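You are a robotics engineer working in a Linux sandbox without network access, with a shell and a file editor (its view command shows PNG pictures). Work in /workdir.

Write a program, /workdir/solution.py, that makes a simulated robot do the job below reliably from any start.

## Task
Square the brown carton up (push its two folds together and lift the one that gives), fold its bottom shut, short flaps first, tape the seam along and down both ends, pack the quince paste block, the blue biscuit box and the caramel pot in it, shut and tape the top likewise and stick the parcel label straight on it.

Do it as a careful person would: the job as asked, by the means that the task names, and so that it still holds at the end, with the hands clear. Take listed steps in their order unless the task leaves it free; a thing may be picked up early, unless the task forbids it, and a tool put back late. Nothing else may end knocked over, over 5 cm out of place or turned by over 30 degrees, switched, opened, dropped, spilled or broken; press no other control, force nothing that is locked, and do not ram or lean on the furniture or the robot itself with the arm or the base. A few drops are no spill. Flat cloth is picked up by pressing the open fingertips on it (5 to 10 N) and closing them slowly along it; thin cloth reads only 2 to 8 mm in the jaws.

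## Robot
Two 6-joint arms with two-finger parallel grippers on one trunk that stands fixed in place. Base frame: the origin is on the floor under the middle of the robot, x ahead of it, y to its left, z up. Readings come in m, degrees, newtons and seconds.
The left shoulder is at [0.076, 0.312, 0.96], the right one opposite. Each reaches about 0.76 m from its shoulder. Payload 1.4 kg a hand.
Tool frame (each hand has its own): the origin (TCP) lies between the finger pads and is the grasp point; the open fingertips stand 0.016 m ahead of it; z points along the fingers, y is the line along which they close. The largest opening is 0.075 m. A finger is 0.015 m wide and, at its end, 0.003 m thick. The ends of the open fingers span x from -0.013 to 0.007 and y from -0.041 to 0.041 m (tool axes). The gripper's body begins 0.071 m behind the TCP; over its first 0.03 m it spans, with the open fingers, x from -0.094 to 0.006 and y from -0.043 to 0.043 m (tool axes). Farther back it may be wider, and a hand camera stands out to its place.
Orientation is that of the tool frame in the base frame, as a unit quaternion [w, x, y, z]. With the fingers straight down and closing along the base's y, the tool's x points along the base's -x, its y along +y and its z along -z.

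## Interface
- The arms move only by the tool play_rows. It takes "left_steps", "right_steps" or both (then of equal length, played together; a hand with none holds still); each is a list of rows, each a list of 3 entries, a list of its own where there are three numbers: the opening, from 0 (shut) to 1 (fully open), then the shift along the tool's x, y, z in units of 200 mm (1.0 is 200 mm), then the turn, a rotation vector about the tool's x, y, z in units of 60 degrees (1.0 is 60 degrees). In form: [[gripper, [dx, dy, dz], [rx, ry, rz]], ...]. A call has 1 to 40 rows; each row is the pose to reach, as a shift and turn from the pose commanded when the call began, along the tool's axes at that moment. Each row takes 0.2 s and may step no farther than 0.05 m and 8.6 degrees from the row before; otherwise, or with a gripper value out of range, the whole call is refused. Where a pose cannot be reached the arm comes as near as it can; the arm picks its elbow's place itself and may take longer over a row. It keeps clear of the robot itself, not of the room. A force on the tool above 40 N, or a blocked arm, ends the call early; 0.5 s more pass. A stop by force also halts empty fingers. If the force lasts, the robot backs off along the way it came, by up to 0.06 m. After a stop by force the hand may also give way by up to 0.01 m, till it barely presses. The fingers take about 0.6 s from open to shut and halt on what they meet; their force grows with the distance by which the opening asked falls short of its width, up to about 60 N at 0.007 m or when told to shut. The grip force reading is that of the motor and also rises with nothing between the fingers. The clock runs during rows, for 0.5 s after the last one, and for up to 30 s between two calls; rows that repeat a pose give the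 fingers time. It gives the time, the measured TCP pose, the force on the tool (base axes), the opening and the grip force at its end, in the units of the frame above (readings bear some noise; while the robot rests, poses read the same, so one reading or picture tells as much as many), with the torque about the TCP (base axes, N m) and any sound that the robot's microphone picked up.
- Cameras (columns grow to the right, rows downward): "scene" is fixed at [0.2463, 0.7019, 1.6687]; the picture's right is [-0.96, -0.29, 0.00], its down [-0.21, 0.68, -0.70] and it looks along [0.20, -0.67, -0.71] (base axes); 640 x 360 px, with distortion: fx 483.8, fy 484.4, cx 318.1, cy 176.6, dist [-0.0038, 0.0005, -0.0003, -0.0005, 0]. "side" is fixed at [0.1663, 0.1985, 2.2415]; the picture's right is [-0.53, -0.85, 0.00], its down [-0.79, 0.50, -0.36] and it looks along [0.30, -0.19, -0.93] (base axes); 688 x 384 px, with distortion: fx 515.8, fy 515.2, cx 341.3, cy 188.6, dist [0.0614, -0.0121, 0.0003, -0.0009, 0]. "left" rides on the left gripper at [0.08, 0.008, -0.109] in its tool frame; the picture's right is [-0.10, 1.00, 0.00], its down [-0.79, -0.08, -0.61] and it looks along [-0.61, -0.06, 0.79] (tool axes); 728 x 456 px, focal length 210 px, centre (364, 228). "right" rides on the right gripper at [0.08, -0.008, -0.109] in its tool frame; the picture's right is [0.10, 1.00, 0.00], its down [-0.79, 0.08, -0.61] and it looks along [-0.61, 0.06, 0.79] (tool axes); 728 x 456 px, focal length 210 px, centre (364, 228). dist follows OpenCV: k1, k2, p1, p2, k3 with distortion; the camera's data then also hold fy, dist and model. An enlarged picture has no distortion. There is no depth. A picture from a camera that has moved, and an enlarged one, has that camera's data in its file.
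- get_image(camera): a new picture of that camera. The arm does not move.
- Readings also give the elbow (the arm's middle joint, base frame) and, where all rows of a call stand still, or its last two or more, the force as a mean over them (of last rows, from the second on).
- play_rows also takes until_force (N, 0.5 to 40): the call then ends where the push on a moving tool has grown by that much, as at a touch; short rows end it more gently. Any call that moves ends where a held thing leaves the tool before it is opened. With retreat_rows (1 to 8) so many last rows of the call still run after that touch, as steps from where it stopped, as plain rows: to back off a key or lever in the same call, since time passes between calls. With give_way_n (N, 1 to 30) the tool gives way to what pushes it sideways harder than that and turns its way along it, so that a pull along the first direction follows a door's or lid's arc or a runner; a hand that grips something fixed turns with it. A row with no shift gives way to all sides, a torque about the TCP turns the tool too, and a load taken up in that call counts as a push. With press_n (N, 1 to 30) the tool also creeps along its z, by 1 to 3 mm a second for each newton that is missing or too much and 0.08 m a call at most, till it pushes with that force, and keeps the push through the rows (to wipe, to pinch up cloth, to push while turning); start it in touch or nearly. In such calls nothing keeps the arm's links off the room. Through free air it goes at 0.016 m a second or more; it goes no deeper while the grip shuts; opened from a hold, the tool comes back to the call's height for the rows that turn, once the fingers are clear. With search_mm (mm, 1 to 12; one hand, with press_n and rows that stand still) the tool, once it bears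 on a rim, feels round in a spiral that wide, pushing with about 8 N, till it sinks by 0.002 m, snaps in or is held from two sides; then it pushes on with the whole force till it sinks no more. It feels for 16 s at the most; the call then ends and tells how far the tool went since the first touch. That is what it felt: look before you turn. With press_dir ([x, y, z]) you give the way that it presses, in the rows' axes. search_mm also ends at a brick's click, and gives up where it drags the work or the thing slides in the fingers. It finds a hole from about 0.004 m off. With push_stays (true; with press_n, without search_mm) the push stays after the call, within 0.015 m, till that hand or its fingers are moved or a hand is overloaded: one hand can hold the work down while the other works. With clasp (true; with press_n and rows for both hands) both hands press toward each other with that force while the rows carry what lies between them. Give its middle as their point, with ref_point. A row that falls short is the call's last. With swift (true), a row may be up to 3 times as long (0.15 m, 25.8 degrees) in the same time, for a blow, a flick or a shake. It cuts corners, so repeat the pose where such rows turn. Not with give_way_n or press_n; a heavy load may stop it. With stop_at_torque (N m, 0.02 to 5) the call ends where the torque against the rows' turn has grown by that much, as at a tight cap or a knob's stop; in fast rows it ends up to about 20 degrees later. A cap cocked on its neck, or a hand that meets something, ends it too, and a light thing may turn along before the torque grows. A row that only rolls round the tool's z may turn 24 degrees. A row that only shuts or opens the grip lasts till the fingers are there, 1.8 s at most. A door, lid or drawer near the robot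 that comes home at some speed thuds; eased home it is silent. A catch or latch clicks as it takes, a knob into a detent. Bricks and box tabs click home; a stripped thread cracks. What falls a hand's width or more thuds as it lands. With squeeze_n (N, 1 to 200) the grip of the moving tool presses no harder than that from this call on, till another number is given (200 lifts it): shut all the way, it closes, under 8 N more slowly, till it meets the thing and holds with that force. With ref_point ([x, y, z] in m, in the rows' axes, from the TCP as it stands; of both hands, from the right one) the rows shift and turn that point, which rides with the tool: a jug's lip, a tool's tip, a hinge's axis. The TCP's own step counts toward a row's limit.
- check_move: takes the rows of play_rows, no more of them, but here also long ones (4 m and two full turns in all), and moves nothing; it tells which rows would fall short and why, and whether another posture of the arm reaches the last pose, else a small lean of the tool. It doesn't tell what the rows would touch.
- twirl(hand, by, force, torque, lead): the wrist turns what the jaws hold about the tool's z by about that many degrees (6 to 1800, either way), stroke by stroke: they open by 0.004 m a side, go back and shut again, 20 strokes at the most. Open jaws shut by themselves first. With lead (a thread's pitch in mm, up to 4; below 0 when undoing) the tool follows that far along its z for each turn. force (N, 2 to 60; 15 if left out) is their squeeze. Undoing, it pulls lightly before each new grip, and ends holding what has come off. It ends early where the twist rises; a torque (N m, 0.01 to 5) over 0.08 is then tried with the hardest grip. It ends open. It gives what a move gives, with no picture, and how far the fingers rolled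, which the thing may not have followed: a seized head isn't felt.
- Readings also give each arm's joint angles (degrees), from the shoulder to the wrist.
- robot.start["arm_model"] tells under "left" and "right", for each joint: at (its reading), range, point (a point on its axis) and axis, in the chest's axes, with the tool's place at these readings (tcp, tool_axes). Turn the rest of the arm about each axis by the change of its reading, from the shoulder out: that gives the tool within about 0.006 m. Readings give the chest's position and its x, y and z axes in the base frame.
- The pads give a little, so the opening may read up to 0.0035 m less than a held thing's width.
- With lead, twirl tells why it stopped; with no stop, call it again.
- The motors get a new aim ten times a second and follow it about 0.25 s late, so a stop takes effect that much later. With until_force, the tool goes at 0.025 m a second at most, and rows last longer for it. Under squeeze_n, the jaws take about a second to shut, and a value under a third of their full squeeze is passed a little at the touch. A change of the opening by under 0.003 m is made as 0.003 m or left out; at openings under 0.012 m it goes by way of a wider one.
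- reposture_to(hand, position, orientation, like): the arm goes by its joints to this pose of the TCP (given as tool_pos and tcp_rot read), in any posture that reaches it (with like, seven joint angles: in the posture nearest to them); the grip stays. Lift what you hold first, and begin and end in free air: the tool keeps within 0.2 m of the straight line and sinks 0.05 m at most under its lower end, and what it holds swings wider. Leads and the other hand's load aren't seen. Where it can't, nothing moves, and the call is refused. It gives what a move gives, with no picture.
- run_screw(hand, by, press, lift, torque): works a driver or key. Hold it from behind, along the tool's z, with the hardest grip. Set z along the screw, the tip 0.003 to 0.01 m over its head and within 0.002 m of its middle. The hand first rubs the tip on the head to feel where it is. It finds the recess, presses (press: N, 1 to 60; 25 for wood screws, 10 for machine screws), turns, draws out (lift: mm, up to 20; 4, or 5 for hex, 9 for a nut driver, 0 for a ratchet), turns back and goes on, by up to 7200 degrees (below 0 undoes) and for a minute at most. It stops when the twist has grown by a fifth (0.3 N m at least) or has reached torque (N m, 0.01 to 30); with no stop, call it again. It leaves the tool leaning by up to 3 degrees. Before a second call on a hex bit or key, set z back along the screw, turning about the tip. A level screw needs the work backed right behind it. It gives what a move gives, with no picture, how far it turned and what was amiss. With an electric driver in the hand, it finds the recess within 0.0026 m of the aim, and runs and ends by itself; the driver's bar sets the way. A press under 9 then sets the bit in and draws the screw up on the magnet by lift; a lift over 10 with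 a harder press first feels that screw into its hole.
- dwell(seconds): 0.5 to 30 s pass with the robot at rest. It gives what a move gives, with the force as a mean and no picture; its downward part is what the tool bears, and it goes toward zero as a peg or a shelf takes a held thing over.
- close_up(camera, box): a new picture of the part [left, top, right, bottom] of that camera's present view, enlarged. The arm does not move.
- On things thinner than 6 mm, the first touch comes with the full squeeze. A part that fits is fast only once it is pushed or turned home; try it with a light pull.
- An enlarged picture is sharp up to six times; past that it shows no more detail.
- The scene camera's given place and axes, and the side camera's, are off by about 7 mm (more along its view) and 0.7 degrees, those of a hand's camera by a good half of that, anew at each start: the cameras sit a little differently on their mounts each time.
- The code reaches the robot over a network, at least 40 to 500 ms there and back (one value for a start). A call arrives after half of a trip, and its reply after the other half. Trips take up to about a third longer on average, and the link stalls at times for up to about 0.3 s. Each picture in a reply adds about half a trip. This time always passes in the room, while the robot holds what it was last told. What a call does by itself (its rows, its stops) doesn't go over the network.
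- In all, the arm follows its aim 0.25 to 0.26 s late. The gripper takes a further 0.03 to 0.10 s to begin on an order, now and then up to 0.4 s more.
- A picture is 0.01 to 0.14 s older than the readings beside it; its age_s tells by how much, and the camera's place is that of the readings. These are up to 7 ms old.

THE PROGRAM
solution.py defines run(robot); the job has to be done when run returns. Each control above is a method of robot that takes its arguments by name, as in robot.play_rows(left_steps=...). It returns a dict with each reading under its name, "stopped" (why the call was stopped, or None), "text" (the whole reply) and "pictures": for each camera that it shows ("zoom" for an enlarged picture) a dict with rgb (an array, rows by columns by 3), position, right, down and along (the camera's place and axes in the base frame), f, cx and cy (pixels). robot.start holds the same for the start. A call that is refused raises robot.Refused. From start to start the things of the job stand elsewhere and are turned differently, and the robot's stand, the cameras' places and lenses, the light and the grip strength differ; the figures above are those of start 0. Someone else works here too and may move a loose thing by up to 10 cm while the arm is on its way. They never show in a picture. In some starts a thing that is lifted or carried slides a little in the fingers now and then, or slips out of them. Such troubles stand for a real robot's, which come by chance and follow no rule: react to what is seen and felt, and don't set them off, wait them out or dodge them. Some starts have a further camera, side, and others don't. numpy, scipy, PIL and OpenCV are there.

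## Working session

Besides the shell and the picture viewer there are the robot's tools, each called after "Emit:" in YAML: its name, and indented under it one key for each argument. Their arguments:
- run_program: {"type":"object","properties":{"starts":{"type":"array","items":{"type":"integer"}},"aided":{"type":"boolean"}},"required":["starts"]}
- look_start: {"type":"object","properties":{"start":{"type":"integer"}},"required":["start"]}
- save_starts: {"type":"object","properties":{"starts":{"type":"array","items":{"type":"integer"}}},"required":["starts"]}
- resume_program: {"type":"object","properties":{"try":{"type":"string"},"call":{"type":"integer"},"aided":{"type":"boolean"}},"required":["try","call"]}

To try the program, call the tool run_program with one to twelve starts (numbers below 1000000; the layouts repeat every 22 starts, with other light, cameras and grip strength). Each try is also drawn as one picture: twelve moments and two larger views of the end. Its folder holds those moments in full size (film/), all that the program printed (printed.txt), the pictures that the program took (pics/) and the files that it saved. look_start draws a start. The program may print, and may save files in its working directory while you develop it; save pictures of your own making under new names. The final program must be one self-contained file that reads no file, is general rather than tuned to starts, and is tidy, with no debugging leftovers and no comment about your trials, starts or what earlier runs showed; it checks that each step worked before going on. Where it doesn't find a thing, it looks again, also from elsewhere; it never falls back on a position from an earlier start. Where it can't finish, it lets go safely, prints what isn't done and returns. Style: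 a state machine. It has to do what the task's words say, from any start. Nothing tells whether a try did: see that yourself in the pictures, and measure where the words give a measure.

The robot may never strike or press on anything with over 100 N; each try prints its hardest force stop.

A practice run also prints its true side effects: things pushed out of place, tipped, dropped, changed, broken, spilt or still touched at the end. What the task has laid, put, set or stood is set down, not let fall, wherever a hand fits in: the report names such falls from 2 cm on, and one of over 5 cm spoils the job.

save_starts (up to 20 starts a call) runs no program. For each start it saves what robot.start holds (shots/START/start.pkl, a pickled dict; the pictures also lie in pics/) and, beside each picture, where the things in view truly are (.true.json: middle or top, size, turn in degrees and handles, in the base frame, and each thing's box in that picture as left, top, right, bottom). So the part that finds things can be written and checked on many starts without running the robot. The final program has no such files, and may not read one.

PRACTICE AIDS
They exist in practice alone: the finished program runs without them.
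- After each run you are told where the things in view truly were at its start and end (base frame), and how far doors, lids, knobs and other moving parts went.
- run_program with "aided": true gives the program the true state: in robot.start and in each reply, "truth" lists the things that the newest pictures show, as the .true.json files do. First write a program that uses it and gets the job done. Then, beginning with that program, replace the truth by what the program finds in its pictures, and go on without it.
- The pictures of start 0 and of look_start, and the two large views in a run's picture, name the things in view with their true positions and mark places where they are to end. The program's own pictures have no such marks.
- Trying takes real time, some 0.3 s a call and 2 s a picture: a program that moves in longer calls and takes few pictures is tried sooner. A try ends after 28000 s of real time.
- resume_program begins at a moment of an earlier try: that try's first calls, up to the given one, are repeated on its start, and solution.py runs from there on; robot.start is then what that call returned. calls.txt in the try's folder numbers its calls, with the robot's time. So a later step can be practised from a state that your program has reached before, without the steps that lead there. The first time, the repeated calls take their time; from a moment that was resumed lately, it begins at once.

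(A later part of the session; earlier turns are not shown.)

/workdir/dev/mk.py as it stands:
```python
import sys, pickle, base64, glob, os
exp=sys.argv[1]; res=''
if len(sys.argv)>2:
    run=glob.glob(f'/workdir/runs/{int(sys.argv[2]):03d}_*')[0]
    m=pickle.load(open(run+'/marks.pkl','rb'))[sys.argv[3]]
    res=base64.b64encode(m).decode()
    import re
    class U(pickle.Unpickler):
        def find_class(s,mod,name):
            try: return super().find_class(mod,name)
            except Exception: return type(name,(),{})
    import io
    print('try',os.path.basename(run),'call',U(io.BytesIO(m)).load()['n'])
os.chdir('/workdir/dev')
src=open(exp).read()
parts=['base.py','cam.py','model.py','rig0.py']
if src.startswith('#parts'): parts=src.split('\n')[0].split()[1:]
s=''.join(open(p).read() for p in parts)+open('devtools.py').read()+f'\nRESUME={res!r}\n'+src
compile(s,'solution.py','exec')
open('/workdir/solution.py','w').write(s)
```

```bash
cd /workdir/runs; grep -v confirm 088_start8/log.txt | head -50 | sed 's/b([^)]*) c([^)]*)//' | cut -c1-200; grep -a -c . 088_start8/log.txt
```

```text
MARK clear39 t79
   draw (0.92,-0.23,-0.33) (-0.25,0.30,-0.92)
  @41 q(768,151,88)  (804,214,809) (-10,1,3)
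  @44 q(752,114,83)  (785,158,760) (3,1,-2)
  @45 q(752,114,83)  (790,174,861) (4,0,-1)
   draw (0.89,-0.33,-0.33) (-0.22,0.33,-0.92)
  @48 q(752,114,83)  (792,164,803) (9,-2,-4)
  @51 q(733,83,78)  (768,123,757) (-6,2,2)
  @52 q(733,83,78)  (774,132,861) (9,-1,-2)
   draw (0.84,-0.43,-0.33) (-0.18,0.35,-0.92)
  @55 q(733,83,78)  (779,129,804) (-9,1,2)
  @58 q(729,82,81)  (765,123,761) (5,5,-2)
  @59 q(725,82,85)  (758,102,856) (4,-1,-2)
   draw (0.78,-0.54,-0.33) (-0.13,0.37,-0.92)
  @62 q(725,82,85)  (765,133,807) (-6,1,2)
  @65 q(717,79,92)  (745,123,764) (5,5,0)
  @66 q(714,78,94)  (739,104,860) (7,-1,-2)
   draw (0.70,-0.63,-0.33) (-0.08,0.38,-0.92)
  @69 q(714,78,94)  (749,131,806) (1,0,0)
  @72 q(692,44,108)  (705,91,761) (5,0,-2)
  @73 q(692,43,108)  (716,103,858) (3,0,-1)
   draw (0.55,-0.77,-0.33) (0.00,0.39,-0.92)
  @76 q(692,43,108)  (714,97,809) (4,0,-1)
  @79 q(674,19,128)  (663,69,761) (3,-1,-2)
  @80 q(674,19,128)  (676,77,856) (-5,-0,0)
  @83 q(674,19,128)  (670,18,862) (3,-1,1)
  @85 q(674,19,128)  (668,18,794) (-4,2,2)
  @86 q(674,19,128)  (668,18,792) (-4,1,0)
  @88 q(674,19,128)  (669,19,748) (4,-2,-0)
  @89 q(674,19,128)  (668,18,745) (3,-1,-1)
  @90 q(672,17,128)  (667,17,743) (2,-0,1)
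  @91 q(498,243,180)  (493,246,797) (2,-1,-4)
   grip q (1,1,3) 0.78 T(-1,3,1)tilt3
  @93 q(502,243,180)  (496,244,747) (-1,0,-2)
  @94 q(509,244,-180)  (502,247,750) (0,-1,-4)
  @95 q(514,243,-180)  (508,246,758) (-0,-1,-4)
  @96 q(516,243,-180)  (510,246,746) (-0,-1,-2)
  @97 q(517,243,-180)  (518,244,752) (-0,1,-1)
  @98 q(517,243,-180)  (506,246,860) (1,-0,-2)
   B(588,336,-60)e(0,0,0) Q(516,243,180)e(-1,-0,-0) C(437,333,3)e(0,0,0)
   tube (538,-224,0,2) e (-3,-1,-0,-0) tilt0 a0.97
MARK drag104 t164
48
```

```bash
cd /workdir/src && ls -la && wc -l ?_*.py && cat z_job.py
```

```text
total 204
drwxr-xr-x 2 agent agent  4096 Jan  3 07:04 .
drwxr-xr-x 8 agent agent  4096 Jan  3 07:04 ..
-rw-r--r-- 1 agent agent  7125 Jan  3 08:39 a_geometry.py
-rw-r--r-- 1 agent agent 11378 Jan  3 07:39 b_rig.py
-rw-r--r-- 1 agent agent  7484 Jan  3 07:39 c_models.py
-rw-r--r-- 1 agent agent  9849 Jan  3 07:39 d_vision.py
-rw-r--r-- 1 agent agent  9410 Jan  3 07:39 devtools.py
-rw-r--r-- 1 agent agent  4526 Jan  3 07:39 e_survey.py
-rw-r--r-- 1 agent agent   293 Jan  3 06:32 ed.py
-rw-r--r-- 1 agent agent  6803 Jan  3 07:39 f_scene.py
-rw-r--r-- 1 agent agent  2718 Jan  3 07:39 fake.py
-rw-r--r-- 1 agent agent 11920 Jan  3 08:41 g_goods.py
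-rw-r--r-- 1 agent agent  7460 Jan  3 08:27 h_square.py
-rw-r--r-- 1 agent agent  9475 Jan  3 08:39 i_flaps.py
-rw-r--r-- 1 agent agent  9545 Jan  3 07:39 j_tape.py
-rw-r--r-- 1 agent agent  4359 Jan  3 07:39 k_pack.py
-rw-r--r-- 1 agent agent  4212 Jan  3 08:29 l_label.py
-rw-r--r-- 1 agent agent   921 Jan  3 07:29 mk.py
-rw-r--r-- 1 agent agent  5360 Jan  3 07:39 off.py
-rw-r--r-- 1 agent agent   661 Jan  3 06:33 v.py
-rw-r--r-- 1 agent agent   606 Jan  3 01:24 x1.py
-rw-r--r-- 1 agent agent  1357 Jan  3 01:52 x2.py
-rw-r--r-- 1 agent agent   392 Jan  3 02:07 x3.py
-rw-r--r-- 1 agent agent  1507 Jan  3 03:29 x4.py
-rw-r--r-- 1 agent agent  2819 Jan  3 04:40 x5.py
-rw-r--r-- 1 agent agent   773 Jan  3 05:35 x6.py
-rw-r--r-- 1 agent agent  1897 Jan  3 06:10 x7.py
-rw-r--r-- 1 agent agent  4633 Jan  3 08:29 x8.py
-rw-r--r-- 1 agent agent  5107 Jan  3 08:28 z_job.py
  225 a_geometry.py
  226 b_rig.py
  162 c_models.py
  188 d_vision.py
   87 e_survey.py
  134 f_scene.py
  245 g_goods.py
  137 h_square.py
  185 i_flaps.py
  187 j_tape.py
   78 k_pack.py
   77 l_label.py
  150 z_job.py
 2081 total


# ================================================================ the job


def near(place, spot, distance, degrees):
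    return norm(place[:2] - spot[:2]) < distance and abs(wrap(place[2] - spot[2])) < degrees


class Job:
    """The state machine. A working state does one step; "inspect" then looks at the carton and names the next state."""

    def __init__(self, robot):
        self.rig = Rig(robot)
        self.scene = Scene(self.rig)
        self.done = []
        self.tries = collections.Counter()

    def work(self, state="survey"):
        while state != "finished":
            self.tries[state, len(self.done)] += 1
            if self.tries[state, len(self.done)] > (40 if state == "inspect" else 4):
                break
            try:
                state = getattr(self, state)() or "inspect"
            except (Trouble, self.rig.robot.Refused) as trouble:
                print(f"{state}: {trouble}")
                self.let_go()
                state = "survey" if state == "survey" else "inspect"
        print("The job is done." if state == "finished" else f"Stopped at '{state}'.")

    def tried(self, state):
        return self.tries[state, len(self.done)]

    def let_go(self):
        """Takes both hands off the work; what they carry goes back to its place."""
        rig = self.rig
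        for h in reversed(HANDS):
            put_back = self.scene.put_back[h] if rig.opening(h) > 0.015 else None
            here = rig.tool(h)
            try:
                rig.cmd[h] = rig.order(h, here) if put_back else here
                rig.sync(h)
                if put_back:
                    rig.move(h, rig.order(h, shifted(here, max(0.03, 1.0 - here[2, 3]) * Z)), step=0.015)
                    put_back()
                else:
                    rig.jaws(**{h: min(0.075, rig.opening(h) + 0.015)})
                    back = shifted(here @ pose(-0.06 * Z), 0.02 * Z)
                    rig.move(h, rig.eased(h, back), rig.eased(h, shifted(back, max(0.0, 1.02 - back[2, 3]) * Z)), step=0.015)
            except (Trouble, rig.robot.Refused) as trouble:
                print(f"letting go: {trouble}")
            self.scene.put_back[h] = rig.load[h] = None

    # ---- states that look

    def survey(self):
        self.scene.survey(POSTURES)
        self.scene.home()
        for name in (*GOODS, GUN, LABEL):
            if name not in self.scene.places:
                self.scene.seek(name)
        return "clear"

    def inspect(self):
        scene = self.scene
        views = scene.find_carton()
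        if scene.box is None:
            if not all(out_of_way(scene, name, scene.places[name]) for name in GOODS):
                return "clear"
            if 83 < scene.tube[3] < 98:
                return "stand"
            return "square" if near(scene.tube, opening_spot(scene), 0.025, 8) else "drag"
        end = "bottom" if scene.legs else "top"
        if scene.box[6] > 41:
            if f"{end} taped" not in self.done:
                if not (self.tried("tape") and taped(scene, views)):
                    return "tape"
                self.done.append(f"{end} taped")
            if scene.legs:
                return "turn"
            return "label" if label_on_top(scene, views) is None else "finished"
        if scene.box[4] > 41:
            return "second_flap"
        if not near(scene.box, packing_spot(scene), 0.025, 10):
            return "place"
        if not scene.legs and self.unpacked():
            if "flared" not in self.done:
                return "flare"
            name = self.unpacked()[0]
            return "pack" if ready(scene, name, scene.places[name]) else "bring"
        barred = not scene.legs or max(scene.box[[4, 6]]) > 5 or self.tried("first_flaps")
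        if barred and not half_folded(scene) and self.tried("spread") <= self.tried("first_flaps"):
            return "spread"
        return "first_flaps"

    # ---- states that work

    def clear(self):
        clear_table(self.scene)

    def drag(self):
        drag_flat(self.scene)

    def square(self):
        square_up(self.scene)

    def stand(self):
        stand_up(self.scene)

    def place(self):
        shift_open_carton(self.scene, packing_spot(self.scene))

    def spread(self):
        spread_long_flaps(self.scene)

    def flare(self):
        flare_short_flaps(self.scene)
        self.done.append("flared")

    def first_flaps(self):
        fold_first_flaps(self.scene)

    def second_flap(self):
        carry_by_flap(self.scene, taping_spot(self.scene), flap_pinch(self.scene.box[6]))
        fold_second_long_flap(self.scene)

    def tape(self):
        tape_seam(self.scene)

    def turn(self):
        turn_over(self.scene)

    def unpacked(self):
        return [name for name in PACKING if name not in self.done]

    def bring(self):
        make_ready(self.scene, self.unpacked()[0])

    def pack(self):
        name = self.unpacked()[0]
        pack(self.scene, name)
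        self.done.append(name)

    def label(self):
        stick_label(self.scene)


def run(robot):
    Job(robot).work()
```

```bash
cd /workdir/src && cat mk.py && cat x8.py
```

```text
import zlib, sys, pickle, base64, glob, os, io
exp=sys.argv[1]; res=''
if len(sys.argv)>2:
    a=sys.argv[2].split(':'); run=glob.glob(f'/workdir/runs/{int(a[0]):03d}_'+('start'+a[1] if len(a)>1 else '*'))[0]
    m=pickle.load(open(run+'/marks.pkl','rb'))[sys.argv[3]]
    res=base64.b64encode(m).decode()
    class U(pickle.Unpickler):
        def find_class(s,mod,name):
            try: return super().find_class(mod,name)
            except Exception: return type(name,(),{})
    print('try',os.path.basename(run),'call',U(io.BytesIO(zlib.decompress(m))).load()['n'])
os.chdir('/workdir/src')
s=''.join(open(p).read() for p in sorted(glob.glob('?_*.py')))
if exp!='final': s+=open('devtools.py').read()+f'\nRESUME={res!r}\n'+open(exp).read()+'STOP_AT=%r;TRACE=%r\n'%(os.environ.get('STOP','').split(','),os.environ.get('TRACE','').split(','))
compile(s,'solution.py','exec')
open('/workdir/solution.py','w').write(s)
import builtins
LOG=open('log.txt','w',buffering=1)
def print(*a,**k): builtins.print(*a,**k,file=LOG)
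say=builtins.print
def report(job):
    scene,rig=job.scene,job.rig; th=rig.robot.fresh
    try:
        if scene.box is None: tube_err(scene,'  ',scene.share[0])
        else: box_err(scene,'  ',scene.share[0])
        if scene.share[1]: print('   (wide search %d)'%scene.share[1])
        if scene.box is not None:
            b,z,_=true_box(th,scene.box[2]); F=placed(b[0],b[1],z,b[2])
            if job.done and job.done[-1] in GOODS:
                print('   goods',*[n[0]+fm(1000*apply(inv(F),t['centre']))+'y%.0f t%.0f'%(wrap(t['yaw']-b[2],180),t['tilt']) for n in job.done if n in GOODS for t in [rig.robot.th.get(TRUE_NAME[n])] if t])
            if 'top taped' in job.done and 'parcel label' in th:
                t=th['parcel label']; print('   true label',fm(1000*apply(inv(F),t['centre'])),'yaw%.0f'%wrap(t['yaw']+90-b[2],180),'tilt',t['tilt'],fm(1000*(vec(*t['foot_top_z'])-z)))
    except Exception as e: print('   report failed',repr(e))
class Stop(Exception): pass
def run(robot):
    scene,rig,extra=begin(robot)
    job=Job.__new__(Job); job.rig,job.scene,job.done,job.tries=rig,scene,[],collections.Counter(); state='survey'; trail=[]
    if extra: state,job.done,job.tries=extra
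    if RESUME and abs(robot.start['t']-rig.now['t'])>15:
        rig.note(robot.start); rig.astray=set(HANDS)
        for h in HANDS: rig.sent[h],rig.cmd[h],rig.width[h]=rig.read_pose(h),rig.true_pose(h,rig.joints(h)),rig.opening(h)
        rig.look('scene'); rig.look('left')
        for n in GOODS:
            if n in scene.places and TRUE_NAME[n] in rig.robot.th: scene.places[n]=true_place(rig.robot.th,n)
    tracing=[False]; _play=Rig.play
    def play(self,*a,**k):
        try: _play(self,*a,**k)
        finally:
            if tracing[0] in ('square','drag','stand') and scene.box is None:
                T,sq,fl=true_carton(rig); F=T@inv(FLAT_TO_TUBE); lf=apply(F,(0,.175,0)); rf=apply(F,vec(0,-.035,CARD)+SHORT*vec(0,-cosd(sq),sind(sq)))
                print('  @%d'%rig.robot.n,'lf',fm(1000*(lf-TABLE*Z)),'yaw%.0f sq%.0f tilt%.0f rz%.0f'%(heading(F[:3,0]),sq,math.degrees(math.acos(min(1,F[2,2]))),1000*(rf[2]-TABLE)),'l',fm(1000*(apply(rig.tool('left'),TIP)-lf)),'r',fm(1000*(apply(rig.tool('right'),TIP)-rf)),'o%.0f'%(1000*rig.opening('right')),*[fm(rig.now[h+'_wrist_force']) for h in HANDS],'lean',*['%.0f'%math.degrees(math.asin(rig.tool(h)[1,2])) for h in HANDS])
            elif tracing[0] and scene.box is None:
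                n=rig.robot.n; print('  @%d'%n,*[k[0]+fm(true_place(rig.robot.th,k)*(1000,1000,1)) for k in GOODS],fm(1000*apply(rig.tool('left'),STRAIGHT_EDGE)),fm(rig.now['left_wrist_force']))
            if tracing[0] and scene.box is not None:
                n=rig.robot.n; rig.robot.fresh={}; save_views([rig.zoom(scene.overview,scene.rim()[:3,3],0.17)],'z%03d'%n,dict(rig.robot.fresh))
                try:
                    t,z,tilt=true_box(rig.robot.fresh,scene.box[2]); F=inv(placed(t[0],t[1],z,t[2]))
                    print('  @%d'%n,fm(t*(1000,1000,1,1,1,1,1,1)),'tilt%.0f'%tilt,*[h[0]+fm(1000*apply(F@rig.tool(h),STRAIGHT_EDGE))+'o%.0f'%(1000*rig.opening(h)) for h in HANDS])
                except Exception as e: print('  @%d'%n,repr(e))
    Rig.play=play; _go=Rig.go
    def go(self,*st,**k):
        if tracing[0] and 'split' in TRACE:
            for s in st: _go(self,s,**k)
        else: _go(self,*st,**k)
    Rig.go=go
    def wrap_state(name):
        f=getattr(job,name)
        def g():
            if name!='inspect':
                tries=job.tries.copy(); tries[name,len(job.done)]-=1
                if scene.overview is not None: mark(scene,'%s%d'%(name,rig.robot.n),(name,job.done,tries))
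                if name in STOP_AT and trail: raise Stop()
                trail.append(name)
            tracing[0]=name in TRACE and name
            try: r=f()
            except (Trouble,robot.Refused) as e:
                trail.append('!%d[%s]'%(rig.robot.n,str(e)[:60])); status(rig,'\n   at trouble'); save_views([rig.look('scene')],'t%03d'%rig.robot.n,dict(rig.robot.th)); show_truth(rig); raise
            if name=='inspect': report(job)
            if name in ('survey','clear'): things(scene,'  ')
            return r
        setattr(job,name,g)
    for n,f in list(Job.__dict__.items()):
        if callable(f) and n not in ('__init__','work','let_go','unpacked','tried'): wrap_state(n)
    try: job.work(state)
    except Stop: pass
    except Exception: traceback.print_exc(file=LOG); trail.append('CRASH')
    say(' '.join(trail)); say(job.done)
```

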